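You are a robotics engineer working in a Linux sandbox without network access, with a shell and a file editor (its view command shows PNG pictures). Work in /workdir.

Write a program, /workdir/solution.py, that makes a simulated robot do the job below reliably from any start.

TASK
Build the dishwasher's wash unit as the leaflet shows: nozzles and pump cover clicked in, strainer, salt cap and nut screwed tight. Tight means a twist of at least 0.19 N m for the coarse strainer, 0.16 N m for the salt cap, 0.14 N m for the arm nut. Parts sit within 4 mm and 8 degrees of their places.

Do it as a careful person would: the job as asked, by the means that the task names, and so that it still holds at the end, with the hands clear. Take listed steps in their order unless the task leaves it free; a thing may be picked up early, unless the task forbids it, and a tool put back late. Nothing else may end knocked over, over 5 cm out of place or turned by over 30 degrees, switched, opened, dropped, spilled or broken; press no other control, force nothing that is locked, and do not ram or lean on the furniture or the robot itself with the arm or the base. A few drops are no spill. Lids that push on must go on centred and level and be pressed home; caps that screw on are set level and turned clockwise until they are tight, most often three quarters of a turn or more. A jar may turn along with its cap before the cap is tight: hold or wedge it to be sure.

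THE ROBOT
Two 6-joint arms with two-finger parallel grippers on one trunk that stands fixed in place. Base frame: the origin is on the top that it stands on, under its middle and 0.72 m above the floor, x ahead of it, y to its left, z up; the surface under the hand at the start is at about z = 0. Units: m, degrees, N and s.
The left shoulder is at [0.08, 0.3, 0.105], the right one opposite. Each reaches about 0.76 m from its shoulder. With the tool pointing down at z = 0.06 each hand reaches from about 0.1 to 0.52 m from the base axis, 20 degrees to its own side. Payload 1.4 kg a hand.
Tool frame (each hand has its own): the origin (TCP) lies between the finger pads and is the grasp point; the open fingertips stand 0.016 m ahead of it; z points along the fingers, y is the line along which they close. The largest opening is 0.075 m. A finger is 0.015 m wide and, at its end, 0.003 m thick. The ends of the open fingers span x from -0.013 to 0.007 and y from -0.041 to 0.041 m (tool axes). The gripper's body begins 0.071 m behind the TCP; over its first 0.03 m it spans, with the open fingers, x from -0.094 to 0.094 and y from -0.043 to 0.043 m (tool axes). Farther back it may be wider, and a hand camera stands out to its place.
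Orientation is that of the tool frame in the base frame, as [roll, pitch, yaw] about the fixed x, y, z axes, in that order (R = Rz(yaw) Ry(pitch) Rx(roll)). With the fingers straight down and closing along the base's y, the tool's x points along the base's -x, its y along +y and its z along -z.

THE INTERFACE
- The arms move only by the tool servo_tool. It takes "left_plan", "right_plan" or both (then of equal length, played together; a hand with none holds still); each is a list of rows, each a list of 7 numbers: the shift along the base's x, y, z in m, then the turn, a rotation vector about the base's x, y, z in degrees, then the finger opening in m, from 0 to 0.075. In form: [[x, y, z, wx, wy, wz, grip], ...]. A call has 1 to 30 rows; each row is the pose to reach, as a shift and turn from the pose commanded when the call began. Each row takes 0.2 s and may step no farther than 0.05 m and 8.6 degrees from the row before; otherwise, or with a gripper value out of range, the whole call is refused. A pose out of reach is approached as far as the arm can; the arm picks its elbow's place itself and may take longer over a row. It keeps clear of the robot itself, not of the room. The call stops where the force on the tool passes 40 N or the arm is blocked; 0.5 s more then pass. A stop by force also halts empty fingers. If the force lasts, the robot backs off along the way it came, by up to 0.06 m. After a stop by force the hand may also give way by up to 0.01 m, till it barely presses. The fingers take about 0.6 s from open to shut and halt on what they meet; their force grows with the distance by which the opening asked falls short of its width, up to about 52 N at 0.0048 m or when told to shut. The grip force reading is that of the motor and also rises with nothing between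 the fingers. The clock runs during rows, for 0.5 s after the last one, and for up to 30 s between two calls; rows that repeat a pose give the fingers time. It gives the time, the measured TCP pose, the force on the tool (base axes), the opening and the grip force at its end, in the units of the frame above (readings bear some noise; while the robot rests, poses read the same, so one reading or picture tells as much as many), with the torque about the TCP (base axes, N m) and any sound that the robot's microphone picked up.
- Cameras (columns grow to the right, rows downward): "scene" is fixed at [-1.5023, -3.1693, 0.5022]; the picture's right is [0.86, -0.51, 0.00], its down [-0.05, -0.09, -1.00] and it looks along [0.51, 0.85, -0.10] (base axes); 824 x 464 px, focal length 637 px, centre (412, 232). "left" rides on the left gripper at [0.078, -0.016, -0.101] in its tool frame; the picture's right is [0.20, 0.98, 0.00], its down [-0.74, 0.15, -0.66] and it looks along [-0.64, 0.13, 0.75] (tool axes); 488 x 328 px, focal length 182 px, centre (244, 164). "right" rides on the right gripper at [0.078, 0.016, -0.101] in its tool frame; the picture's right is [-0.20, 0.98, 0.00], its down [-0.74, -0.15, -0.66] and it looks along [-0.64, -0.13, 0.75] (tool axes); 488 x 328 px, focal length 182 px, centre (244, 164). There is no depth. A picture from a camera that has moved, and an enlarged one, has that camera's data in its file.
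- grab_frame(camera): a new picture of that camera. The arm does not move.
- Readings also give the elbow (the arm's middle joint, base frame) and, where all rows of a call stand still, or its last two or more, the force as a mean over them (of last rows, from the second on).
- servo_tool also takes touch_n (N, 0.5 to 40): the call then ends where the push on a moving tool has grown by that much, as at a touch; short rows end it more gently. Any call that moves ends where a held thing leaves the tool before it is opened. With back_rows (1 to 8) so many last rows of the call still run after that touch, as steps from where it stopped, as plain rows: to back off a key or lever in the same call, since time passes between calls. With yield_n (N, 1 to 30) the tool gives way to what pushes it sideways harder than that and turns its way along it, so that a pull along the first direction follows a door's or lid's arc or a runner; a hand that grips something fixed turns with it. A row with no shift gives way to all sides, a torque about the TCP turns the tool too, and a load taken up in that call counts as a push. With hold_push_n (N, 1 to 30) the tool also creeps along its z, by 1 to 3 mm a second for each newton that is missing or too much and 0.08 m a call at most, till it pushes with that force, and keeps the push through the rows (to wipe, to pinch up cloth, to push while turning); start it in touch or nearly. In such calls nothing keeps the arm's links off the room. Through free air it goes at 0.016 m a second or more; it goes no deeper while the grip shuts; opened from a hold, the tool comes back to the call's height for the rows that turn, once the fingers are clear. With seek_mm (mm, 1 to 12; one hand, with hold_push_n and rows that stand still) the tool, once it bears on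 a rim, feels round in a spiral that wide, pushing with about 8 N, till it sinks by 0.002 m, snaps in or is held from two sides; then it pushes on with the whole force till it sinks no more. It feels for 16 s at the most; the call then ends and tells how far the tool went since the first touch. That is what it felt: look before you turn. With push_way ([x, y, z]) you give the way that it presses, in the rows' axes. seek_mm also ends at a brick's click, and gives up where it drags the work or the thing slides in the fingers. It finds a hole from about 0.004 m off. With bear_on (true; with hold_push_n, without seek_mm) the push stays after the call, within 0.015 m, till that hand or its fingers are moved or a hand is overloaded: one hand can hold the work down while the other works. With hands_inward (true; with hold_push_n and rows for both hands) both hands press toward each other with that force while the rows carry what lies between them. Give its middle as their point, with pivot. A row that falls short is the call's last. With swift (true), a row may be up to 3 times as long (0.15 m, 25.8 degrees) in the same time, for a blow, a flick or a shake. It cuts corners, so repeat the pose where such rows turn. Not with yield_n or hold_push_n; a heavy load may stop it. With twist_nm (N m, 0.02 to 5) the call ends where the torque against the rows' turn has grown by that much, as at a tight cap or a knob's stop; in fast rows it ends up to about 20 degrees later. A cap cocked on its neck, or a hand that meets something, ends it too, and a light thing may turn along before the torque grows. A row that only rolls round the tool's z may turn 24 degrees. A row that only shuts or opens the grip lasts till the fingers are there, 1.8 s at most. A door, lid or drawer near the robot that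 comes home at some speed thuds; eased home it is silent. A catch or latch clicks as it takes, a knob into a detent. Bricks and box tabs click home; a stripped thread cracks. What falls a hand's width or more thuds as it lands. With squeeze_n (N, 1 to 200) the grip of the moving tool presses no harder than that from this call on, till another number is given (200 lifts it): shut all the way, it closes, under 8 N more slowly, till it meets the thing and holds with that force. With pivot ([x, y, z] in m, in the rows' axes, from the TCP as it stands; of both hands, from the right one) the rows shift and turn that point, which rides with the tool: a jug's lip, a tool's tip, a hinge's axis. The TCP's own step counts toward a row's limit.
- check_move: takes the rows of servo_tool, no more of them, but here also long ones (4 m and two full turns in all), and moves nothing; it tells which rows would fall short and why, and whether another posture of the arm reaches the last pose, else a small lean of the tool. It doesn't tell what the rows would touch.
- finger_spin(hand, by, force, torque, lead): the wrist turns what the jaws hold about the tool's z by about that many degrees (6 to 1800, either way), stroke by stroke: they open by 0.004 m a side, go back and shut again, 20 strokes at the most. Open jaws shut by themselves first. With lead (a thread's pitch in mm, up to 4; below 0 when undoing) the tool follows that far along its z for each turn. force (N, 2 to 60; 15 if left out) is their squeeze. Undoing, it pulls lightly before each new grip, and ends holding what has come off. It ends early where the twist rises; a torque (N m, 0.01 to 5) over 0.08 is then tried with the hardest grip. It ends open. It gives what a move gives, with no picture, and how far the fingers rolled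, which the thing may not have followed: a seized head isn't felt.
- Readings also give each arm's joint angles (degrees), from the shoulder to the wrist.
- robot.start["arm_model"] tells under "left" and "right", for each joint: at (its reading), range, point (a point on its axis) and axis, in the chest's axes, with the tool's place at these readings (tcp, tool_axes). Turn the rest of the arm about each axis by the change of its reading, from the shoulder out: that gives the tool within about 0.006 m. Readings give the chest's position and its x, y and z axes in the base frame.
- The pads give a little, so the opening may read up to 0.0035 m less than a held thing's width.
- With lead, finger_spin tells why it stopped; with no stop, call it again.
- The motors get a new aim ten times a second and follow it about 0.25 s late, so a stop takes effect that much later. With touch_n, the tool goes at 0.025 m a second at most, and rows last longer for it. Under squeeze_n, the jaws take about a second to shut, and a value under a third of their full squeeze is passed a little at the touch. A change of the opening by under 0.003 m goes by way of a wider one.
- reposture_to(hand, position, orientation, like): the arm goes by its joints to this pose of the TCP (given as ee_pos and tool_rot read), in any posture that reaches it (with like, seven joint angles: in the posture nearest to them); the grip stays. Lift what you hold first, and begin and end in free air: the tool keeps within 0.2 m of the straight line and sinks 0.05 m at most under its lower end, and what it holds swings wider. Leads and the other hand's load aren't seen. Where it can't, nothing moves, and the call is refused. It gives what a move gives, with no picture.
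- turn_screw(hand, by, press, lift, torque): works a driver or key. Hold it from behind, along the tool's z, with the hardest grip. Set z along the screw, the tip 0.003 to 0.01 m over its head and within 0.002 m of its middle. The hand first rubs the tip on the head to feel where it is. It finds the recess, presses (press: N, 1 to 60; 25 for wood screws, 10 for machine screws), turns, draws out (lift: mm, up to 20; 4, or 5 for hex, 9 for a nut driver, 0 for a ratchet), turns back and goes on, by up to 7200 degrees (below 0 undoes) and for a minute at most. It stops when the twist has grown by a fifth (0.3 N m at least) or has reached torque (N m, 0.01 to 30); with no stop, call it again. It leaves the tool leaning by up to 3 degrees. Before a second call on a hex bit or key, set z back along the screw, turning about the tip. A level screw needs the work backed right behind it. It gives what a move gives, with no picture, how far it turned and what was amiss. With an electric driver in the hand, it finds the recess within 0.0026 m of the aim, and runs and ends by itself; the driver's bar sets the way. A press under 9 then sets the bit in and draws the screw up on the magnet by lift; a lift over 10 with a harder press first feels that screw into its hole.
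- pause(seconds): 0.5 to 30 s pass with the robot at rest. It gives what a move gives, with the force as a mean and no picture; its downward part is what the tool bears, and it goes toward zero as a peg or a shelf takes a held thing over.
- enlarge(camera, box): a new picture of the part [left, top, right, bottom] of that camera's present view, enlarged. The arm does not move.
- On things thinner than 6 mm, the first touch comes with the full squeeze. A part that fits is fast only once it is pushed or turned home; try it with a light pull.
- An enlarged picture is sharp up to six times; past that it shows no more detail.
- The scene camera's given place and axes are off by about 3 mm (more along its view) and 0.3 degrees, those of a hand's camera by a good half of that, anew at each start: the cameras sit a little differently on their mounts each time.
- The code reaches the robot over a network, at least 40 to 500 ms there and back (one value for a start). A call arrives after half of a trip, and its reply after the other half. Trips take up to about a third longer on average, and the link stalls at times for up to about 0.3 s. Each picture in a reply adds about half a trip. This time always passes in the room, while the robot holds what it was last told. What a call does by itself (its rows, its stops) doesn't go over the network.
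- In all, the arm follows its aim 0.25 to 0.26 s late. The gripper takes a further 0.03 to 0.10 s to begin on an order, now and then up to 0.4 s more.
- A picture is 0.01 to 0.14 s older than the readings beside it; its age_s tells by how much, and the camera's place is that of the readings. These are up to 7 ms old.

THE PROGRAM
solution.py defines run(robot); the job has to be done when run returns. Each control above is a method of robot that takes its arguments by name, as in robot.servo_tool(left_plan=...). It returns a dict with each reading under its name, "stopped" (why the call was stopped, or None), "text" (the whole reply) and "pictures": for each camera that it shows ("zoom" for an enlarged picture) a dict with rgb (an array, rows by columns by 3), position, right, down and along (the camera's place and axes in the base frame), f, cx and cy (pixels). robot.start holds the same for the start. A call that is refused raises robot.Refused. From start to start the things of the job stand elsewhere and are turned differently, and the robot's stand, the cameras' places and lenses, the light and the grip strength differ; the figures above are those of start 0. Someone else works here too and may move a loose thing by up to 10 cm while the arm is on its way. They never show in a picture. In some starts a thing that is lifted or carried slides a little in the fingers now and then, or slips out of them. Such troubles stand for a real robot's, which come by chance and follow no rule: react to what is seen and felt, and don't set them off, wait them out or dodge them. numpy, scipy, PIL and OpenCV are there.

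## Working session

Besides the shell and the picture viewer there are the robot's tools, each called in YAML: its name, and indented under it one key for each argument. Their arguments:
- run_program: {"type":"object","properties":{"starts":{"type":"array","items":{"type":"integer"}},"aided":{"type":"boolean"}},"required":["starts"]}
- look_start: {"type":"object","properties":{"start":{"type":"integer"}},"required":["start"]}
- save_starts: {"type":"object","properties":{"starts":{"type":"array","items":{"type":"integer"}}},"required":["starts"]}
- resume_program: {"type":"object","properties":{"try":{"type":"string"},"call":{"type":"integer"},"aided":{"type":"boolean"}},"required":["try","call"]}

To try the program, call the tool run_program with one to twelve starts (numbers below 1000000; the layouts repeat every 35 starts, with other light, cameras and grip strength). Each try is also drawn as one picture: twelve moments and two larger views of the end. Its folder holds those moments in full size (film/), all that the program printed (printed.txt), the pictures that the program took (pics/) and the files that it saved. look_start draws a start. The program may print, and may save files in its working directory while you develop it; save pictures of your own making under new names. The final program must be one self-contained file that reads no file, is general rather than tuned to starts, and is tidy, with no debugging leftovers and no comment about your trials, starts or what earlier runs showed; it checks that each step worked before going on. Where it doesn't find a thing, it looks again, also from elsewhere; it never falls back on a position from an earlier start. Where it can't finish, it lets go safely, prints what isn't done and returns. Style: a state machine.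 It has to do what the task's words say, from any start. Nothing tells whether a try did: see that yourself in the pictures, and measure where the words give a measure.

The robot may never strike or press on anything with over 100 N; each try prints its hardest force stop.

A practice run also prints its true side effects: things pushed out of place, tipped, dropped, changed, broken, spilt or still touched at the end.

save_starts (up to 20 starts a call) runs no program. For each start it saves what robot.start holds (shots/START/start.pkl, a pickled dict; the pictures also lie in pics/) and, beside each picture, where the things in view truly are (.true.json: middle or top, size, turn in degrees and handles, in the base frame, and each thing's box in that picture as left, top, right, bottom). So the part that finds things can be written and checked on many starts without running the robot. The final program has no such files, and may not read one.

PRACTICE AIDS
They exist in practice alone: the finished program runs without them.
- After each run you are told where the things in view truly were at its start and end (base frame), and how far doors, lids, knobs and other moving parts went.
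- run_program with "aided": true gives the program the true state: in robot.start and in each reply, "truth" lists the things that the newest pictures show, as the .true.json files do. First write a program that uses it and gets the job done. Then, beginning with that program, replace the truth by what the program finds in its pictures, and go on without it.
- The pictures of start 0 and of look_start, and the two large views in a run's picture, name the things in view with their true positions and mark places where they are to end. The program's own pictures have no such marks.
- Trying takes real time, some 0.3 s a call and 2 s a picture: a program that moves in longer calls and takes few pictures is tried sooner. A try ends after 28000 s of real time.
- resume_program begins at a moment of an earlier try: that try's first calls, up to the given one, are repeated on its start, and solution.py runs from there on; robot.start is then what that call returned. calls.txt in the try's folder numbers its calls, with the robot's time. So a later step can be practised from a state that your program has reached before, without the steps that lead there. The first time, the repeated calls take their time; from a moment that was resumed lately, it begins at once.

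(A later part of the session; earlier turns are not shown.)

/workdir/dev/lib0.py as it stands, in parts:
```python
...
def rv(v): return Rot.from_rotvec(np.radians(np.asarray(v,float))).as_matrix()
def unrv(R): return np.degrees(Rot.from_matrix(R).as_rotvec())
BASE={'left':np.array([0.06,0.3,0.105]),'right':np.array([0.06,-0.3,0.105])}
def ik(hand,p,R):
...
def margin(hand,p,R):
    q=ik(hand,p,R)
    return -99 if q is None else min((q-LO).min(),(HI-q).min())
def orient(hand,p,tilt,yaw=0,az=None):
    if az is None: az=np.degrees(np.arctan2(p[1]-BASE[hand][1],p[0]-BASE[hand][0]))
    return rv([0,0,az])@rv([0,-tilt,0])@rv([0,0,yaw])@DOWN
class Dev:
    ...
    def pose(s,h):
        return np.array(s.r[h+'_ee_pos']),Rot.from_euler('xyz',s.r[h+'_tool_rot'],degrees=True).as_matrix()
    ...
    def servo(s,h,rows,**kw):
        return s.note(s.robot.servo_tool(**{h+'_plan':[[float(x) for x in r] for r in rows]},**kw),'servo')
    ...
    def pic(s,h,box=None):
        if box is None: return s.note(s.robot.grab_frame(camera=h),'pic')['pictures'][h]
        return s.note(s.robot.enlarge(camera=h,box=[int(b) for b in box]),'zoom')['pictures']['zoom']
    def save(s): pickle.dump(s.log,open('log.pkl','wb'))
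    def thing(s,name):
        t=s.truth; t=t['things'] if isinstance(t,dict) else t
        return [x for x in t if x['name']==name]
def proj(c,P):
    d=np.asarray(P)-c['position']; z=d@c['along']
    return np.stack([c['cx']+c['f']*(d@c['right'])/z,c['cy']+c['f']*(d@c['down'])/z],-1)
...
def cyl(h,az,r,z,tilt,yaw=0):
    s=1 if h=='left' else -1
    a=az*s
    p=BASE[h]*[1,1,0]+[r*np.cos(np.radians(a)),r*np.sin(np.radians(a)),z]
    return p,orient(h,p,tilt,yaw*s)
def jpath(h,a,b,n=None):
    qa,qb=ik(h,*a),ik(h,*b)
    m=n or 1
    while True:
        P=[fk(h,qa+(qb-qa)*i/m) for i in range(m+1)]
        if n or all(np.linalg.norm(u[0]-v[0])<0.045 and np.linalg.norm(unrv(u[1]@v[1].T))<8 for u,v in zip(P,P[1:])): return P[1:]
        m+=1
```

run_program:
  starts: [24,25,26,27,28,29,30,31,32,33,34]
  aided: true

```text
start 24: the program ran to its end; ended at 13 s after 18 calls; force stops 0; side effects: none; picture: runs/011_start24/film.png
truly, at the start (base frame, m): sump plate middle [0.222, -0.109, 0.062], turned 86.0 degrees; mesh sleeve middle [0.124, 0.129, 0.02], turned 166.0 degrees; arm pillar middle [0.451, 0.04, 0.014], turned -91.0 degrees; bearing ring middle [0.383, -0.405, 0.02], turned -89.0 degrees; wash arm middle [0.442, -0.145, 0.019], turned -81.0 degrees; thrust washer middle [0.385, -0.495, 0.018], turned -89.0 degrees; pump cover middle [0.379, 0.308, 0.022], turned -76.0 degrees; coarse strainer middle [0.566, 0.202, 0.03], turned 8.0 degrees; salt cap middle [0.453, 0.216, 0.019], turned 132.0 degrees; arm nut middle [0.229, -0.499, 0.015], turned -31.0 degrees; spray nozzle middle [0.35, -0.359, 0.019], turned -99.0 degrees; spray nozzle middle [0.531, -0.352, 0.011], turned -51.0 degrees; spray nozzle middle [0.295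, -0.317, 0.011], turned -135.0 degrees; spray nozzle middle [0.358, -0.25, 0.011], turned 106.0 degrees; spray nozzle middle [0.476, -0.509, 0.019], turned 6.0 degrees; spray nozzle middle [0.316, -0.572, 0.011], turned -70.0 degrees
truly, at the end (base frame, m): sump plate middle [0.222, -0.109, 0.062], turned 86.0 degrees; mesh sleeve middle [0.124, 0.129, 0.02], turned 166.0 degrees; arm pillar middle [0.451, 0.04, 0.014], turned -91.0 degrees; bearing ring middle [0.383, -0.405, 0.02], turned -89.0 degrees; wash arm middle [0.442, -0.145, 0.019], turned -81.0 degrees; thrust washer middle [0.385, -0.495, 0.018], turned -89.0 degrees; pump cover middle [0.379, 0.308, 0.022], turned -76.0 degrees; coarse strainer middle [0.566, 0.202, 0.03], turned 8.0 degrees; salt cap middle [0.453, 0.216, 0.019], turned 132.0 degrees; arm nut middle [0.229, -0.499, 0.015], turned -31.0 degrees; spray nozzle middle [0.35, -0.359, 0.019], turned -99.0 degrees; spray nozzle middle [0.531, -0.352, 0.011], turned -51.0 degrees; spray nozzle middle [0.295, -0.317, 0.011], turned -135.0 degrees; drive nozzle middle [0.492, -0.405, 0.011], turned -168.0 degrees; spray nozzle middle [0.358, -0.25, 0.011], turned 106.0 degrees; spray nozzle middle [0.476, -0.509, 0.019], turned 6.0 degrees

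start 25: the program ran to its end; ended at 15 s after 18 calls; force stops 0; side effects: none; picture: runs/011_start25/film.png
truly, at the start (base frame, m): sump plate middle [0.226, 0.06, 0.062], turned 167.0 degrees; check valve middle [0.451, 0.283, 0.023], turned -73.0 degrees; mesh sleeve middle [0.3, 0.589, 0.02], turned -97.0 degrees; arm pillar middle [0.422, 0.334, 0.039], turned 144.0 degrees; bearing ring middle [0.4, -0.19, 0.02], turned -90.0 degrees; wash arm middle [0.457, 0.065, 0.019], turned -88.0 degrees; thrust washer middle [0.4, -0.28, 0.018], turned -90.0 degrees; pump cover middle [0.274, 0.356, 0.025], turned 118.0 degrees; coarse strainer middle [0.419, 0.531, 0.03], turned -47.0 degrees; salt cap middle [0.49, 0.361, 0.019], turned 83.0 degrees; arm nut middle [0.443, -0.339, 0.016], turned -97.0 degrees; spray nozzle middle [0.382, -0.122, 0.007], turned 7.0 degrees; drive nozzle middle [0.303, -0.349, 0.011], turned -137.0 degrees; spray nozzle middle [0.47, -0.187, 0.019], turned -108.0 degrees; nozzle board middle [0.38, -0.235, 0.01], turned -90.0 degrees; sump board middle [0.38, 0.385, 0.012], turned -90.0 degrees
truly, at the end (base frame, m): sump plate middle [0.226, 0.06, 0.062], turned 167.0 degrees; check valve middle [0.451, 0.283, 0.023], turned -73.0 degrees; mesh sleeve middle [0.3, 0.589, 0.02], turned -97.0 degrees; arm pillar middle [0.422, 0.334, 0.039], turned 144.0 degrees; bearing ring middle [0.4, -0.19, 0.02], turned -90.0 degrees; wash arm middle [0.457, 0.065, 0.019], turned -88.0 degrees; thrust washer middle [0.4, -0.28, 0.018], turned -90.0 degrees; pump cover middle [0.274, 0.356, 0.025], turned 118.0 degrees; coarse strainer middle [0.419, 0.531, 0.03], turned -47.0 degrees; salt cap middle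 [0.49, 0.361, 0.019], turned 83.0 degrees; arm nut middle [0.443, -0.339, 0.016], turned -97.0 degrees; spray nozzle middle [0.343, -0.133, 0.011], turned 133.0 degrees; spray nozzle middle [0.382, -0.122, 0.007], turned 7.0 degrees; drive nozzle middle [0.303, -0.349, 0.011], turned -137.0 degrees; spray nozzle middle [0.47, -0.187, 0.019], turned -108.0 degrees; drive nozzle middle [0.226, -0.205, 0.011], turned 176.0 degrees

start 26: the program ran to its end; ended at 17 s after 18 calls; force stops 0; side effects: none; picture: runs/011_start26/film.png
truly, at the start (base frame, m): sump plate middle [0.343, 0.065, 0.062], turned -87.0 degrees; check valve middle [0.569, 0.362, 0.015], turned -177.0 degrees; mesh sleeve middle [0.472, 0.468, 0.028], turned 129.0 degrees; arm pillar middle [0.308, 0.241, 0.031], turned -125.0 degrees; bearing ring middle [0.4, -0.19, 0.02], turned -90.0 degrees; wash arm middle [0.497, 0.058, 0.019], turned -88.0 degrees; thrust washer middle [0.4, -0.28, 0.018], turned -90.0 degrees; pump cover middle [0.42, 0.265, 0.022], turned -10.0 degrees; coarse strainer middle [0.168, 0.268, 0.03], turned 84.0 degrees; salt cap middle [0.499, 0.378, 0.019], turned -170.0 degrees; arm nut middle [0.303, -0.387, 0.011], turned -28.0 degrees; spray nozzle middle [0.524, -0.168, 0.011], turned -28.0 degrees; drive nozzle middle [0.454, -0.298, 0.019], turned 169.0 degrees; drive nozzle middle [0.477, -0.148, 0.019], turned 57.0 degrees; nozzle board middle [0.38, -0.235, 0.01], turned -90.0 degrees; sump board middle [0.38, 0.385, 0.012], turned -90.0 degrees
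truly, at the end (base frame, m): sump plate middle [0.343, 0.065, 0.062], turned -87.0 degrees; check valve middle [0.569, 0.362, 0.015], turned -177.0 degrees; pump impeller middle [0.57, 0.456, 0.014], turned 72.0 degrees; mesh sleeve middle [0.472, 0.468, 0.028], turned 129.0 degrees; arm pillar middle [0.308, 0.241, 0.031], turned -125.0 degrees; bearing ring middle [0.4, -0.19, 0.02], turned -90.0 degrees; wash arm middle [0.497, 0.058, 0.019], turned -88.0 degrees; thrust washer middle [0.4, -0.28, 0.018], turned -90.0 degrees; pump cover middle [0.42, 0.265, 0.022], turned -10.0 degrees; coarse strainer middle [0.168, 0.268, 0.03], turned 84.0 degrees; salt cap middle [0.499, 0.378, 0.019], turned -170.0 degrees; arm nut middle [0.303, -0.387, 0.011], turned -28.0 degrees; spray nozzle middle [0.548, -0.229, 0.011], turned 63.0 degrees; spray nozzle middle [0.524, -0.168, 0.011], turned -28.0 degrees; drive nozzle middle [0.454, -0.298, 0.019], turned 169.0 degrees; spray nozzle middle [0.2, -0.158, 0.011], turned 43.0 degrees

start 27: the program ran to its end; ended at 15 s after 18 calls; force stops 0; side effects: none; picture: runs/011_start27/film.png
truly, at the start (base frame, m): sump plate middle [0.271, 0.007, 0.062], turned -56.0 degrees; check valve middle [0.431, 0.28, 0.023], turned 24.0 degrees; pump impeller middle [0.363, 0.466, 0.022], turned -83.0 degrees; mesh sleeve middle [0.274, 0.492, 0.025], turned 11.0 degrees; arm pillar middle [0.248, 0.205, 0.031], turned 96.0 degrees; bearing ring middle [0.4, -0.24, 0.02], turned -90.0 degrees; wash arm middle [0.469, 0.031, 0.019], turned -88.0 degrees; thrust washer middle [0.4, -0.33, 0.018], turned -90.0 degrees; pump cover middle [0.466, 0.365, 0.025], turned 173.0 degrees; coarse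 strainer middle [0.432, 0.47, 0.038], turned -64.0 degrees; salt cap middle [0.334, 0.257, 0.017], turned -126.0 degrees; arm nut middle [0.457, -0.341, 0.019], turned -15.0 degrees; spray nozzle middle [0.416, -0.423, 0.011], turned 16.0 degrees; spray nozzle middle [0.448, -0.256, 0.019], turned -128.0 degrees; spray nozzle middle [0.522, -0.336, 0.011], turned 162.0 degrees; nozzle board middle [0.38, -0.285, 0.01], turned -90.0 degrees
truly, at the end (base frame, m): sump plate middle [0.271, 0.007, 0.062], turned -56.0 degrees; check valve middle [0.431, 0.28, 0.023], turned 24.0 degrees; pump impeller middle [0.363, 0.466, 0.022], turned -83.0 degrees; mesh sleeve middle [0.274, 0.492, 0.025], turned 11.0 degrees; arm pillar middle [0.248, 0.205, 0.031], turned 96.0 degrees; bearing ring middle [0.4, -0.24, 0.02], turned -90.0 degrees; wash arm middle [0.469, 0.031, 0.019], turned -88.0 degrees; thrust washer middle [0.4, -0.33, 0.018], turned -90.0 degrees; pump cover middle [0.466, 0.365, 0.025], turned 173.0 degrees; coarse strainer middle [0.432, 0.47, 0.038], turned -64.0 degrees; salt cap middle [0.334, 0.257, 0.017], turned -126.0 degrees; arm nut middle [0.457, -0.341, 0.019], turned -15.0 degrees; spray nozzle middle [0.416, -0.423, 0.011], turned 16.0 degrees; spray nozzle middle [0.534, -0.191, 0.011], turned -148.0 degrees; spray nozzle middle [0.448, -0.256, 0.019], turned -128.0 degrees; spray nozzle middle [0.522, -0.336, 0.011], turned 162.0 degrees

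start 28: the program ran to its end; ended at 20 s after 18 calls; force stops 0; side effects: none; picture: runs/011_start28/film.png
truly, at the start (base frame, m): sump plate middle [0.328, -0.014, 0.062], turned -93.0 degrees; check valve middle [0.383, 0.36, 0.023], turned -26.0 degrees; pump impeller middle [0.551, 0.339, 0.014], turned 165.0 degrees; mesh sleeve middle [0.284, 0.48, 0.02], turned -164.0 degrees; arm pillar middle [0.395, 0.261, 0.039], turned -37.0 degrees; bearing ring middle [0.4, -0.29, 0.02], turned -90.0 degrees; wash arm middle [0.508, -0.018, 0.019], turned -87.0 degrees; thrust washer middle [0.4, -0.38, 0.018], turned -90.0 degrees; pump cover middle [0.163, 0.12, 0.017], turned -105.0 degrees; salt cap middle [0.481, 0.266, 0.019], turned -118.0 degrees; arm nut middle [0.356, -0.23, 0.016], turned 13.0 degrees; spray nozzle middle [0.472, -0.268, 0.019], turned 129.0 degrees; spray nozzle middle [0.513, -0.364, 0.011], turned 12.0 degrees; spray nozzle middle [0.321, -0.491, 0.011], turned -37.0 degrees; spray nozzle middle [0.533, -0.233, 0.011], turned 166.0 degrees; spray nozzle middle [0.421, -0.225, 0.011], turned 54.0 degrees
truly, at the end (base frame, m): sump plate middle [0.328, -0.014, 0.062], turned -93.0 degrees; check valve middle [0.383, 0.36, 0.023], turned -26.0 degrees; pump impeller middle [0.551, 0.339, 0.014], turned 165.0 degrees; mesh sleeve middle [0.284, 0.48, 0.02], turned -164.0 degrees; arm pillar middle [0.395, 0.261, 0.039], turned -37.0 degrees; bearing ring middle [0.4, -0.29, 0.02], turned -90.0 degrees; wash arm middle [0.508, -0.018, 0.019], turned -87.0 degrees; thrust washer middle [0.4, -0.38, 0.018], turned -90.0 degrees; pump cover middle [0.163, 0.12, 0.017], turned -105.0 degrees; coarse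 strainer middle [0.52, 0.435, 0.03], turned 90.0 degrees; salt cap middle [0.481, 0.266, 0.019], turned -118.0 degrees; arm nut middle [0.356, -0.23, 0.016], turned 13.0 degrees; spray nozzle middle [0.472, -0.268, 0.019], turned 129.0 degrees; spray nozzle middle [0.513, -0.364, 0.011], turned 12.0 degrees; spray nozzle middle [0.533, -0.233, 0.011], turned 166.0 degrees; spray nozzle middle [0.421, -0.225, 0.011], turned 54.0 degrees

start 29: the program ran to its end; ended at 17 s after 18 calls; force stops 0; side effects: none; picture: runs/011_start29/film.png
truly, at the start (base frame, m): sump plate middle [0.34, -0.13, 0.062], turned -90.0 degrees; mesh sleeve middle [0.158, 0.151, 0.02], turned 61.0 degrees; arm pillar middle [0.583, 0.114, 0.031], turned 42.0 degrees; bearing ring middle [0.312, -0.421, 0.02], turned -95.0 degrees; wash arm middle [0.495, -0.13, 0.019], turned -90.0 degrees; thrust washer middle [0.305, -0.511, 0.018], turned -95.0 degrees; pump cover middle [0.481, 0.163, 0.025], turned 153.0 degrees; coarse strainer middle [0.395, 0.156, 0.038], turned 80.0 degrees; salt cap middle [0.339, 0.251, 0.019], turned -70.0 degrees; arm nut middle [0.362, -0.441, 0.019], turned 155.0 degrees; spray nozzle middle [0.439, -0.308, 0.011], turned 22.0 degrees; spray nozzle middle [0.369, -0.291, 0.011], turned -6.0 degrees; drive nozzle middle [0.387, -0.526, 0.019], turned -83.0 degrees; spray nozzle middle [0.449, -0.186, 0.011], turned -78.0 degrees; sump board middle [0.39, 0.18, 0.012], turned -85.0 degrees; arm rest middle [0.495, -0.13, 0.006], turned -90.0 degrees
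truly, at the end (base frame, m): sump plate middle [0.34, -0.13, 0.062], turned -90.0 degrees; mesh sleeve middle [0.158, 0.151, 0.02], turned 61.0 degrees; arm pillar middle [0.583, 0.114, 0.031], turned 42.0 degrees; bearing ring middle [0.312, -0.421, 0.02], turned -95.0 degrees; wash arm middle [0.495, -0.13, 0.019], turned -90.0 degrees; pump cover middle [0.481, 0.163, 0.025], turned 153.0 degrees; coarse strainer middle [0.395, 0.156, 0.038], turned 80.0 degrees; salt cap middle [0.339, 0.251, 0.019], turned -70.0 degrees; arm nut middle [0.362, -0.441, 0.019], turned 155.0 degrees; spray nozzle middle [0.439, -0.308, 0.011], turned 22.0 degrees; spray nozzle middle [0.369, -0.291, 0.011], turned -6.0 degrees; drive nozzle middle [0.387, -0.526, 0.019], turned -83.0 degrees; spray nozzle middle [0.303, -0.303, 0.011], turned 25.0 degrees; spray nozzle middle [0.449, -0.186, 0.011], turned -78.0 degrees; sump board middle [0.39, 0.18, 0.012], turned -85.0 degrees; arm rest middle [0.495, -0.13, 0.006], turned -90.0 degrees

start 30: the program ran to its end; ended at 13 s after 18 calls; force stops 0; side effects: none; picture: runs/011_start30/film.png
truly, at the start (base frame, m): sump plate middle [0.293, -0.106, 0.062], turned 76.0 degrees; mesh sleeve middle [0.545, 0.348, 0.02], turned 175.0 degrees; arm pillar middle [0.3, 0.083, 0.039], turned -145.0 degrees; bearing ring middle [0.4, -0.39, 0.02], turned -90.0 degrees; wash arm middle [0.475, -0.143, 0.019], turned -92.0 degrees; thrust washer middle [0.4, -0.48, 0.018], turned -90.0 degrees; pump cover middle [0.375, 0.106, 0.025], turned 71.0 degrees; coarse strainer middle [0.122, 0.11, 0.03], turned 135.0 degrees; salt cap middle [0.353, 0.212, 0.019], turned 161.0 degrees; arm nut middle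 [0.415, -0.593, 0.011], turned 178.0 degrees; spray nozzle middle [0.528, -0.48, 0.011], turned -137.0 degrees; drive nozzle middle [0.386, -0.289, 0.011], turned -51.0 degrees; spray nozzle middle [0.445, -0.381, 0.019], turned -159.0 degrees; sump board middle [0.38, 0.185, 0.012], turned -90.0 degrees; nozzle board middle [0.38, -0.435, 0.01], turned -90.0 degrees; arm rest middle [0.475, -0.143, 0.006], turned -92.0 degrees
truly, at the end (base frame, m): sump plate middle [0.293, -0.106, 0.062], turned 76.0 degrees; check valve middle [0.527, 0.179, 0.015], turned -60.0 degrees; mesh sleeve middle [0.545, 0.348, 0.02], turned 175.0 degrees; arm pillar middle [0.3, 0.083, 0.039], turned -145.0 degrees; bearing ring middle [0.4, -0.39, 0.02], turned -90.0 degrees; wash arm middle [0.475, -0.143, 0.019], turned -92.0 degrees; thrust washer middle [0.4, -0.48, 0.018], turned -90.0 degrees; pump cover middle [0.375, 0.106, 0.025], turned 71.0 degrees; coarse strainer middle [0.122, 0.11, 0.03], turned 135.0 degrees; salt cap middle [0.353, 0.212, 0.019], turned 161.0 degrees; arm nut middle [0.415, -0.593, 0.011], turned 178.0 degrees; spray nozzle middle [0.528, -0.48, 0.011], turned -137.0 degrees; drive nozzle middle [0.386, -0.289, 0.011], turned -51.0 degrees; spray nozzle middle [0.445, -0.381, 0.019], turned -159.0 degrees; drive nozzle middle [0.272, -0.314, 0.011], turned -146.0 degrees; sump board middle [0.38, 0.185, 0.012], turned -90.0 degrees

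start 31: the program ran to its end; ended at 17 s after 18 calls; force stops 0; side effects: none; picture: runs/011_start31/film.png
truly, at the start (base frame, m): sump plate middle [0.269, -0.114, 0.062], turned 85.0 degrees; pump impeller middle [0.416, 0.031, 0.014], turned 175.0 degrees; mesh sleeve middle [0.532, 0.257, 0.028], turned 85.0 degrees; arm pillar middle [0.377, 0.235, 0.039], turned -156.0 degrees; wash arm middle [0.482, -0.155, 0.019], turned -89.0 degrees; thrust washer middle [0.391, -0.511, 0.018], turned -94.0 degrees; pump cover middle [0.448, 0.325, 0.023], turned -31.0 degrees; coarse strainer middle [0.124, 0.153, 0.03], turned -114.0 degrees; salt cap middle [0.509, 0.159, 0.019], turned 165.0 degrees; arm nut middle [0.614, -0.455, 0.011], turned -172.0 degrees; spray nozzle middle [0.348, -0.552, 0.019], turned 110.0 degrees; spray nozzle middle [0.332, -0.482, 0.023], turned -73.0 degrees; spray nozzle middle [0.217, -0.348, 0.011], turned 160.0 degrees; spray nozzle middle [0.313, -0.31, 0.007], turned 3.0 degrees; spray nozzle middle [0.256, -0.301, 0.011], turned 49.0 degrees; spray nozzle middle [0.241, -0.468, 0.011], turned -176.0 degrees
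truly, at the end (base frame, m): sump plate middle [0.269, -0.114, 0.062], turned 85.0 degrees; check valve middle [0.292, 0.122, 0.023], turned 130.0 degrees; pump impeller middle [0.416, 0.031, 0.014], turned 175.0 degrees; mesh sleeve middle [0.532, 0.257, 0.028], turned 85.0 degrees; arm pillar middle [0.377, 0.235, 0.039], turned -156.0 degrees; bearing ring middle [0.397, -0.421, 0.02], turned -94.0 degrees; wash arm middle [0.482, -0.155, 0.019], turned -89.0 degrees; thrust washer middle [0.391, -0.511, 0.018], turned -94.0 degrees; pump cover middle [0.448, 0.325, 0.023], turned -31.0 degrees; coarse strainer middle [0.124, 0.153, 0.03], turned -114.0 degrees; salt cap middle [0.509, 0.159, 0.019], turned 165.0 degrees; arm nut middle [0.614, -0.455, 0.011], turned -172.0 degrees; spray nozzle middle [0.348, -0.552, 0.019], turned 110.0 degrees; spray nozzle middle [0.332, -0.482, 0.023], turned -73.0 degrees; drive nozzle middle [0.555, -0.412, 0.011], turned -131.0 degrees; spray nozzle middle [0.313, -0.31, 0.007], turned 3.0 degrees

start 32: the program ran to its end; ended at 18 s after 18 calls; force stops 0; side effects: none; picture: runs/011_start32/film.png
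truly, at the start (base frame, m): sump plate middle [0.34, -0.08, 0.062], turned -90.0 degrees; check valve middle [0.351, 0.106, 0.015], turned 138.0 degrees; mesh sleeve middle [0.557, 0.257, 0.02], turned -96.0 degrees; arm pillar middle [0.522, 0.101, 0.014], turned 31.0 degrees; bearing ring middle [0.366, -0.341, 0.02], turned -90.0 degrees; wash arm middle [0.495, -0.08, 0.019], turned -90.0 degrees; thrust washer middle [0.366, -0.431, 0.018], turned -90.0 degrees; pump cover middle [0.399, 0.42, 0.017], turned 151.0 degrees; coarse strainer middle [0.108, 0.134, 0.03], turned 67.0 degrees; arm nut middle [0.373, -0.276, 0.015], turned 0.0 degrees; spray nozzle middle [0.431, -0.377, 0.019], turned -128.0 degrees; spray nozzle middle [0.45, -0.216, 0.011], turned -6.0 degrees; spray nozzle middle [0.419, -0.335, 0.019], turned -97.0 degrees; drive nozzle middle [0.403, -0.54, 0.007], turned -167.0 degrees; spray nozzle middle [0.549, -0.375, 0.011], turned -158.0 degrees; sump board middle [0.38, 0.235, 0.012], turned -90.0 degrees
truly, at the end (base frame, m): sump plate middle [0.34, -0.08, 0.062], turned -90.0 degrees; check valve middle [0.351, 0.106, 0.015], turned 138.0 degrees; mesh sleeve middle [0.557, 0.257, 0.02], turned -96.0 degrees; arm pillar middle [0.522, 0.101, 0.014], turned 31.0 degrees; bearing ring middle [0.366, -0.341, 0.02], turned -90.0 degrees; wash arm middle [0.495, -0.08, 0.019], turned -90.0 degrees; thrust washer middle [0.366, -0.431, 0.018], turned -90.0 degrees; pump cover middle [0.399, 0.42, 0.017], turned 151.0 degrees; coarse strainer middle [0.108, 0.134, 0.03], turned 67.0 degrees; arm nut middle [0.373, -0.276, 0.015], turned 0.0 degrees; spray nozzle middle [0.431, -0.377, 0.019], turned -128.0 degrees; spray nozzle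 middle [0.45, -0.216, 0.011], turned -6.0 degrees; spray nozzle middle [0.419, -0.335, 0.019], turned -97.0 degrees; drive nozzle middle [0.403, -0.54, 0.007], turned -167.0 degrees; spray nozzle middle [0.549, -0.375, 0.011], turned -158.0 degrees; spray nozzle middle [0.23, -0.228, 0.008], turned -36.0 degrees

start 33: the program ran to its end; ended at 17 s after 18 calls; force stops 0; side effects: none; picture: runs/011_start33/film.png
truly, at the start (base frame, m): sump plate middle [0.351, -0.149, 0.062], turned -91.0 degrees; mesh sleeve middle [0.099, 0.113, 0.02], turned 27.0 degrees; arm pillar middle [0.097, -0.033, 0.031], turned -75.0 degrees; wash arm middle [0.512, -0.134, 0.019], turned -90.0 degrees; thrust washer middle [0.4, -0.48, 0.018], turned -90.0 degrees; pump cover middle [0.464, 0.094, 0.022], turned 158.0 degrees; coarse strainer middle [0.345, 0.313, 0.035], turned -104.0 degrees; salt cap middle [0.533, 0.216, 0.017], turned -82.0 degrees; spray nozzle middle [0.434, -0.543, 0.011], turned 86.0 degrees; spray nozzle middle [0.401, -0.342, 0.019], turned 47.0 degrees; drive nozzle middle [0.214, -0.431, 0.011], turned 131.0 degrees; spray nozzle middle [0.326, -0.569, 0.011], turned -49.0 degrees; drive nozzle middle [0.289, -0.326, 0.011], turned -22.0 degrees; sump board middle [0.401, 0.203, 0.012], turned -79.0 degrees; tall hoop middle [0.3, -0.69, 0.064], turned -90.0 degrees; low hoop middle [0.3, -0.724, 0.048], turned -90.0 degrees
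truly, at the end (base frame, m): sump plate middle [0.351, -0.149, 0.062], turned -91.0 degrees; check valve middle [0.316, 0.034, 0.015], turned -55.0 degrees; mesh sleeve middle [0.099, 0.113, 0.02], turned 27.0 degrees; arm pillar middle [0.097, -0.033, 0.031], turned -75.0 degrees; bearing ring middle [0.4, -0.39, 0.02], turned -90.0 degrees; wash arm middle [0.512, -0.134, 0.019], turned -90.0 degrees; thrust washer middle [0.4, -0.48, 0.018], turned -90.0 degrees; pump cover middle [0.464, 0.094, 0.022], turned 158.0 degrees; coarse strainer middle [0.345, 0.313, 0.035], turned -104.0 degrees; salt cap middle [0.533, 0.216, 0.017], turned -82.0 degrees; arm nut middle [0.46, -0.391, 0.019], turned -91.0 degrees; spray nozzle middle [0.559, -0.442, 0.011], turned 113.0 degrees; spray nozzle middle [0.434, -0.543, 0.011], turned 86.0 degrees; spray nozzle middle [0.401, -0.342, 0.019], turned 47.0 degrees; spray nozzle middle [0.564, -0.398, 0.011], turned -89.0 degrees; drive nozzle middle [0.289, -0.326, 0.011], turned -22.0 degrees

start 34: the program ran to its end; ended at 19 s after 18 calls; force stops 0; side effects: none; picture: runs/011_start34/film.png
truly, at the start (base frame, m): sump plate middle [0.207, -0.087, 0.062], turned -8.0 degrees; pump impeller middle [0.55, 0.265, 0.02], turned -161.0 degrees; mesh sleeve middle [0.167, 0.399, 0.02], turned 79.0 degrees; arm pillar middle [0.291, 0.062, 0.031], turned -41.0 degrees; bearing ring middle [0.4, -0.29, 0.02], turned -90.0 degrees; wash arm middle [0.482, -0.035, 0.019], turned -83.0 degrees; thrust washer middle [0.4, -0.38, 0.018], turned -90.0 degrees; pump cover middle [0.449, 0.387, 0.025], turned 12.0 degrees; coarse strainer middle [0.533, 0.372, 0.038], turned 16.0 degrees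; salt cap middle [0.142, 0.121, 0.011], turned 59.0 degrees; arm nut middle [0.58, -0.315, 0.011], turned -151.0 degrees; spray nozzle middle [0.561, -0.276, 0.007], turned 45.0 degrees; spray nozzle middle [0.362, -0.48, 0.011], turned -90.0 degrees; spray nozzle middle [0.389, -0.208, 0.011], turned 155.0 degrees; spray nozzle middle [0.438, -0.437, 0.011], turned -139.0 degrees; spray nozzle middle [0.485, -0.337, 0.019], turned -26.0 degrees
truly, at the end (base frame, m): sump plate middle [0.207, -0.087, 0.062], turned -8.0 degrees; check valve middle [0.319, 0.139, 0.015], turned -75.0 degrees; pump impeller middle [0.55, 0.265, 0.02], turned -161.0 degrees; mesh sleeve middle [0.167, 0.399, 0.02], turned 79.0 degrees; arm pillar middle [0.291, 0.062, 0.031], turned -41.0 degrees; bearing ring middle [0.4, -0.29, 0.02], turned -90.0 degrees; wash arm middle [0.482, -0.035, 0.019], turned -83.0 degrees; thrust washer middle [0.4, -0.38, 0.018], turned -90.0 degrees; pump cover middle [0.449, 0.387, 0.025], turned 12.0 degrees; coarse strainer middle [0.533, 0.372, 0.038], turned 16.0 degrees; salt cap middle [0.142, 0.121, 0.011], turned 59.0 degrees; arm nut middle [0.58, -0.315, 0.011], turned -151.0 degrees; spray nozzle middle [0.561, -0.276, 0.007], turned 45.0 degrees; spray nozzle middle [0.362, -0.48, 0.011], turned -90.0 degrees; spray nozzle middle [0.389, -0.208, 0.011], turned 155.0 degrees; drive nozzle middle [0.462, -0.392, 0.019], turned -134.0 degrees
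```

```bash
cd /workdir
cat > dev/lay.py <<'E'
import pickle,glob,numpy as np,cv2
LAY={}
for s in range(35):
    f=[g for g in glob.glob(f'runs/*_start{s}/log.pkl') if g[5:8] in('009','010','011')][0]
    L=pickle.load(open(f,'rb'));T={}
    import json
    for t in json.load(open(f'shots/{s}/pics/000_scene.true.json'))['things']+[t for k,r in L for t in r.get('truth',[])]:
        T[(t['name'],)+tuple(np.round(t['centre'],2))]=t
    LAY[s]=list(T.values())
pickle.dump(LAY,open('dev/layouts.pkl','wb'))
need={'check valve':1,'pump impeller':1,'mesh sleeve':1,'arm pillar':1,'bearing ring':1,'thrust washer':1,'pump cover':1,'coarse strainer':1,'salt cap':1,'arm nut':1,'spray nozzle':6,'drive nozzle':2}
B={'L':np.array([.06,.3]),'R':np.array([.06,-.3])}
import collections
st=collections.defaultdict(list)
for s,T in LAY.items():
    miss={n:k-sum(t['name']==n for t in T) for n,k in need.items()}
    miss={n:k for n,k in miss.items() if k}
    P=[t for t in T if t['name']=='sump plate'][0];A=[t for t in T if t['name']=='wash arm'][0]
    r=lambda t,h:np.linalg.norm(np.array(t['centre'][:2])-B[h])
    til=['%s:%d'%(t['name'].split()[-1 if 'nozzle' not in t['name'] else 0],t['tilt']) for t in T if t['tilt']>0 and t['name'] in need]
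    print(s,'plate rL %.2f rR %.2f arm rL %.2f rR %.2f'%(r(P,'L'),r(P,'R'),r(A,'L'),r(A,'R')),miss or '',' '.join(til))
    for t in T:
        if t['name'] in need: st[t['name']].append((min(r(t,'L'),r(t,'R')),t['tilt'],t['foot_top_z'][0]))
for n,v in st.items():
    v=np.array(v);print(n,'r',v[:,0].min().round(2),np.sort(v[:,0])[-4:].round(2))
print({(t['name'],tuple(t['size'])) for T in LAY.values() for t in T if t['name'] not in need})
col={'check valve':(0,0,255),'pump impeller':(0,200,255),'mesh sleeve':(150,150,150),'arm pillar':(0,0,0),'bearing ring':(255,255,255),'thrust washer':(0,160,160),'pump cover':(255,255,255),'coarse strainer':(40,40,40),'salt cap':(0,160,0),'arm nut':(0,0,0),'spray nozzle':(255,0,0),'drive nozzle':(0,100,255)}
ims=[]
for s,T in LAY.items():
    im=np.full((190,384,3),(150,190,220),np.uint8);S=250
    px=lambda p:(int(205-p[1]*S),int(178-p[0]*S))
    for t in sorted(T,key=lambda t:-t['size'][0]*t['size'][1]):
        c=np.array(t['centre'][:2]);a=np.radians(t['yaw']);R=np.array([[np.cos(a),-np.sin(a)],[np.sin(a),np.cos(a)]])
        if t['name'] in col: cv2.circle(im,px(c),max(2,int(t['size'][0]/2*S)),col[t['name']],-1)
        else:
            q=np.array([px(c+R@(np.array(k)*t['size'][:2])/2) for k in((1,1),(1,-1),(-1,-1),(-1,1))])
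            cv2.polylines(im,[q],True,(90,90,90),1)
            if t['name']=='sump plate': cv2.circle(im,px(c+R@[-0.085,-0.045]),6,(0,0,0),1)
    for b in B.values(): cv2.circle(im,px(b),10,(0,0,0),-1);cv2.circle(im,px(b),int(.42*S),(120,120,200),1)
    cv2.putText(im,str(s),(3,185),0,0.6,(0,0,0),2);cv2.rectangle(im,(0,0),(383,189),(0,0,0),1);ims.append(im)
cv2.imwrite('pics/a.png',np.vstack([np.hstack(ims[i:i+5]) for i in range(0,35,5)]))
E
python3 dev/lay.py
```

```text
0 plate rL 0.40 rR 0.41 arm rL 0.54 rR 0.53  impeller:25
1 plate rL 0.52 rR 0.22 arm rL 0.58 rR 0.43 {'drive nozzle': 1} pillar:69 spray:90
2 plate rL 0.34 rR 0.35 arm rL 0.54 rR 0.52  nut:19
3 plate rL 0.31 rR 0.55 arm rL 0.44 rR 0.63  cap:15 spray:90 spray:90 impeller:25 spray:90
4 plate rL 0.37 rR 0.46 arm rL 0.49 rR 0.57  strainer:16 drive:90
5 plate rL 0.49 rR 0.29 arm rL 0.61 rR 0.48  
6 plate rL 0.27 rR 0.45 arm rL 0.49 rR 0.58  pillar:90 strainer:12 spray:90
7 plate rL 0.31 rR 0.42 arm rL 0.53 rR 0.53  cap:14
8 plate rL 0.38 rR 0.30 arm rL 0.55 rR 0.53  cap:10
9 plate rL 0.34 rR 0.43 arm rL 0.55 rR 0.51  sleeve:10 pillar:90 cap:11
10 plate rL 0.27 rR 0.54 arm rL 0.45 rR 0.64  cover:9
11 plate rL 0.41 rR 0.34 arm rL 0.51 rR 0.47  
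12 plate rL 0.49 rR 0.25 arm rL 0.55 rR 0.38  cover:11 spray:90
13 plate rL 0.51 rR 0.32 arm rL 0.61 rR 0.46 {'spray nozzle': 1} 
14 plate rL 0.28 rR 0.55 arm rL 0.43 rR 0.63  
15 plate rL 0.50 rR 0.25 arm rL 0.61 rR 0.47  sleeve:10 drive:90
16 plate rL 0.40 rR 0.36 arm rL 0.56 rR 0.52  cover:12 spray:90 drive:180
17 plate rL 0.32 rR 0.45 arm rL 0.45 rR 0.53  spray:90
18 plate rL 0.36 rR 0.35 arm rL 0.53 rR 0.49  sleeve:14 cap:11 spray:90 impeller:27
19 plate rL 0.39 rR 0.29 arm rL 0.61 rR 0.48  drive:180
20 plate rL 0.50 rR 0.30 arm rL 0.60 rR 0.46  sleeve:14
21 plate rL 0.43 rR 0.33 arm rL 0.53 rR 0.53  sleeve:10 nut:24
22 plate rL 0.41 rR 0.42 arm rL 0.55 rR 0.53  spray:90 drive:90
23 plate rL 0.27 rR 0.55 arm rL 0.40 rR 0.65  spray:180
24 plate rL 0.44 rR 0.25 arm rL 0.59 rR 0.41  pillar:90 cover:11 nut:19
25 plate rL 0.29 rR 0.40 arm rL 0.46 rR 0.54  nut:21 spray:90
26 plate rL 0.37 rR 0.46 arm rL 0.50 rR 0.56  cover:12
27 plate rL 0.36 rR 0.37 arm rL 0.49 rR 0.53  sleeve:11 cap:16
28 plate rL 0.41 rR 0.39 arm rL 0.55 rR 0.53  nut:20
29 plate rL 0.51 rR 0.33 arm rL 0.61 rR 0.47 {'drive nozzle': 1} spray:90
30 plate rL 0.47 rR 0.30 arm rL 0.61 rR 0.44  
31 plate rL 0.46 rR 0.28 arm rL 0.62 rR 0.45  cover:13 spray:90
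32 plate rL 0.47 rR 0.36 arm rL 0.58 rR 0.49  pillar:90 nut:16 drive:90 spray:90
33 plate rL 0.54 rR 0.33 arm rL 0.63 rR 0.48  cover:12 strainer:18 cap:15
34 plate rL 0.41 rR 0.26 arm rL 0.54 rR 0.50  impeller:28 spray:90
pump impeller r 0.09 [0.49 0.49 0.53 0.58]
mesh sleeve r 0.13 [0.52 0.54 0.55 0.59]
arm pillar r 0.16 [0.5  0.5  0.52 0.56]
bearing ring r 0.22 [0.4  0.4  0.41 0.43]
thrust washer r 0.27 [0.39 0.4  0.4  0.42]
pump cover r 0.16 [0.45 0.5  0.53 0.55]
salt cap r 0.12 [0.48 0.51 0.52 0.58]
arm nut r 0.12 [0.52 0.52 0.53 0.58]
spray nozzle r 0.11 [0.51 0.51 0.52 0.54]
drive nozzle r 0.12 [0.51 0.51 0.53 0.56]
coarse strainer r 0.1 [0.52 0.53 0.53 0.54]
check valve r 0.17 [0.48 0.49 0.51 0.52]
{('wash unit leaflet', (0.42, 0.193, 0.265)), ('low hoop', (0.006, 0.104, 0.076)), ('arm rest', (0.126, 0.06, 0.012)), ('cutlery holder', (0.054, 0.107, 0.085)), ('sump board', (0.21, 0.25, 0.024)), ('hoop board', (0.21, 0.25, 0.032)), ('nozzle board', (0.19, 0.25, 0.02)), ('wash arm', (0.36, 0.048, 0.014)), ('tall hoop', (0.006, 0.104, 0.109)), ('holder divider', (0.046, 0.004, 0.104)), ('sump plate', (0.27, 0.176, 0.123))}
```

View /workdir/pics/a.png

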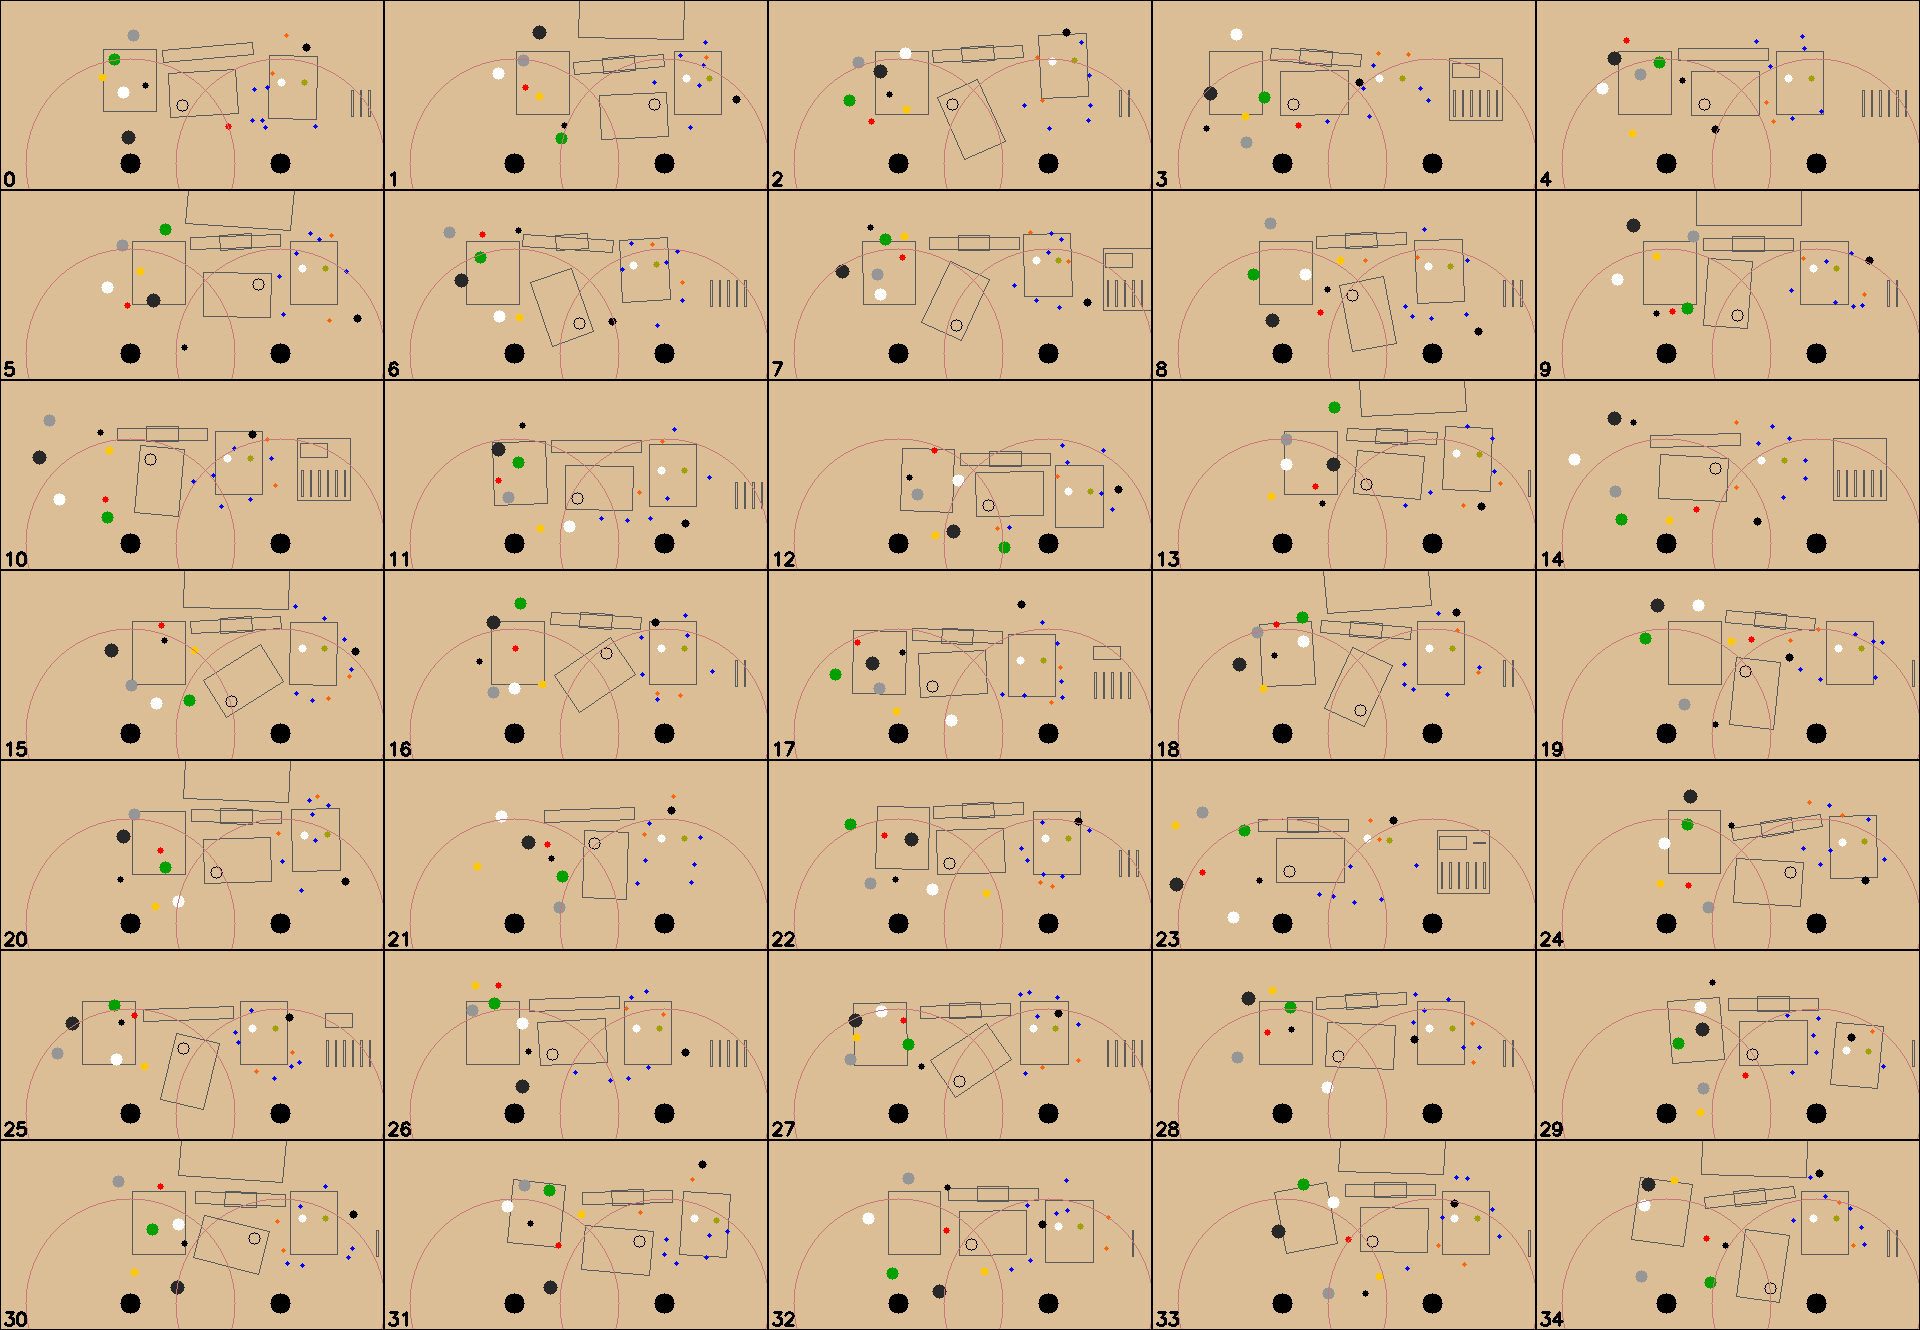

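```bash
cd /workdir
cat >> dev/lib0.py <<'E'
def jgo(d,h,tg,grip=None,hold=1):
    if grip is not None: d.grip[h]=grip
    if not hasattr(d,'cmd'): d.cmd={k:d.pose(k) for k in BASE}
    P=jpath(h,d.cmd[h],tg)+[tg]*hold
    while P:
        c=d.cmd[h]
        d.servo(h,[[*(p-c[0]),*unrv(R@c[1].T),d.grip[h]] for p,R in P[:30]])
        d.cmd[h]=P[:30][-1];P=P[30:]
        ex=[l for l in d.r['text'].split('\n') if not l.startswith(('left_','right_','chest','time_s','left joints allow','right joints allow'))]
        if ex or d.r['stopped']: print(d.n,ex);d.cmd[h]=d.pose(h);break
CAM={'left':(np.array([0.078,-0.016,-0.1]),np.array([[0.2025,0.9793,-0.001],[-0.739,0.152,-0.6563],[-0.6426,0.134,0.7544]]).T),
     'right':(np.array([0.078,0.016,-0.1]),np.array([[-0.2025,0.9793,-0.001],[-0.739,-0.1535,-0.6563],[-0.6426,-0.1323,0.7547]]).T)}
def camof(h,p,R):
    M=R@CAM[h][1]
    return dict(position=p+R@CAM[h][0],right=M[:,0],down=M[:,1],along=M[:,2],f=182,cx=244,cy=164)
def zoom_at(d,h,c,P,w=120):
    u=proj(c,P); hh=w*328/488
    x=np.clip(u[0]-w/2,0,488-w);y=np.clip(u[1]-hh/2,0,328-hh)
    return d.pic(h,[x,y,x+w,y+hh])
E
cat > dev/e4.py <<'E'
def run(robot):
    d=Dev(robot);rng=np.random.default_rng(int(robot.start['left_ee_pos'][2]*1e4))
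    P=np.array(d.thing('sump plate')[0]['centre'])*[1,1,0]
    for h in BASE: jgo(d,h,cyl(h,0,0.25,0.25,22))
    for h in BASE:
        jgo(d,h,cyl(h,0,0.35,0.36,75))
        for g in (0.075,0.05,0.025,0.0):
            jgo(d,h,cyl(h,0,0.35,0.36,75),grip=g,hold=4)
            d.pic(h,[70,90,420,325]);d.pic(h,[170,100,320,200])
        jgo(d,h,cyl(h,0,0.25,0.25,22),grip=0.075)
        views=[]
        while len(views)<20:
            p=P+[rng.uniform(-.2,.2),rng.uniform(-.25,.25),rng.uniform(.16,.24)]
            R=rv([rng.uniform(-25,25),rng.uniform(-25,25),0])@orient(h,p,rng.uniform(0,25),rng.uniform(-100,100))
            if margin(h,p,R)<3 or p[0]<0.15 or p[0]>0.45 or abs(p[1]+BASE[h][1])<0.22: continue
            c=camof(h,p,R);u=proj(c,P+[0,0,.02])
            if not(130<u[0]<360 and 50<u[1]<110) or c['position'][2]<.18: continue
            views.append((p,R))
        q=ik(h,*d.cmd[h])
        while views:
            i=int(np.argmin([np.abs(ik(h,*v)-q).max() for v in views]));v=views.pop(i);q=ik(h,*v)
            jgo(d,h,v);d.pic(h)
        jgo(d,h,cyl(h,0,0.25,0.25,22))
    d.save()
E
cat dev/lib0.py dev/e4.py > solution.py
```

```text
(no output)
```

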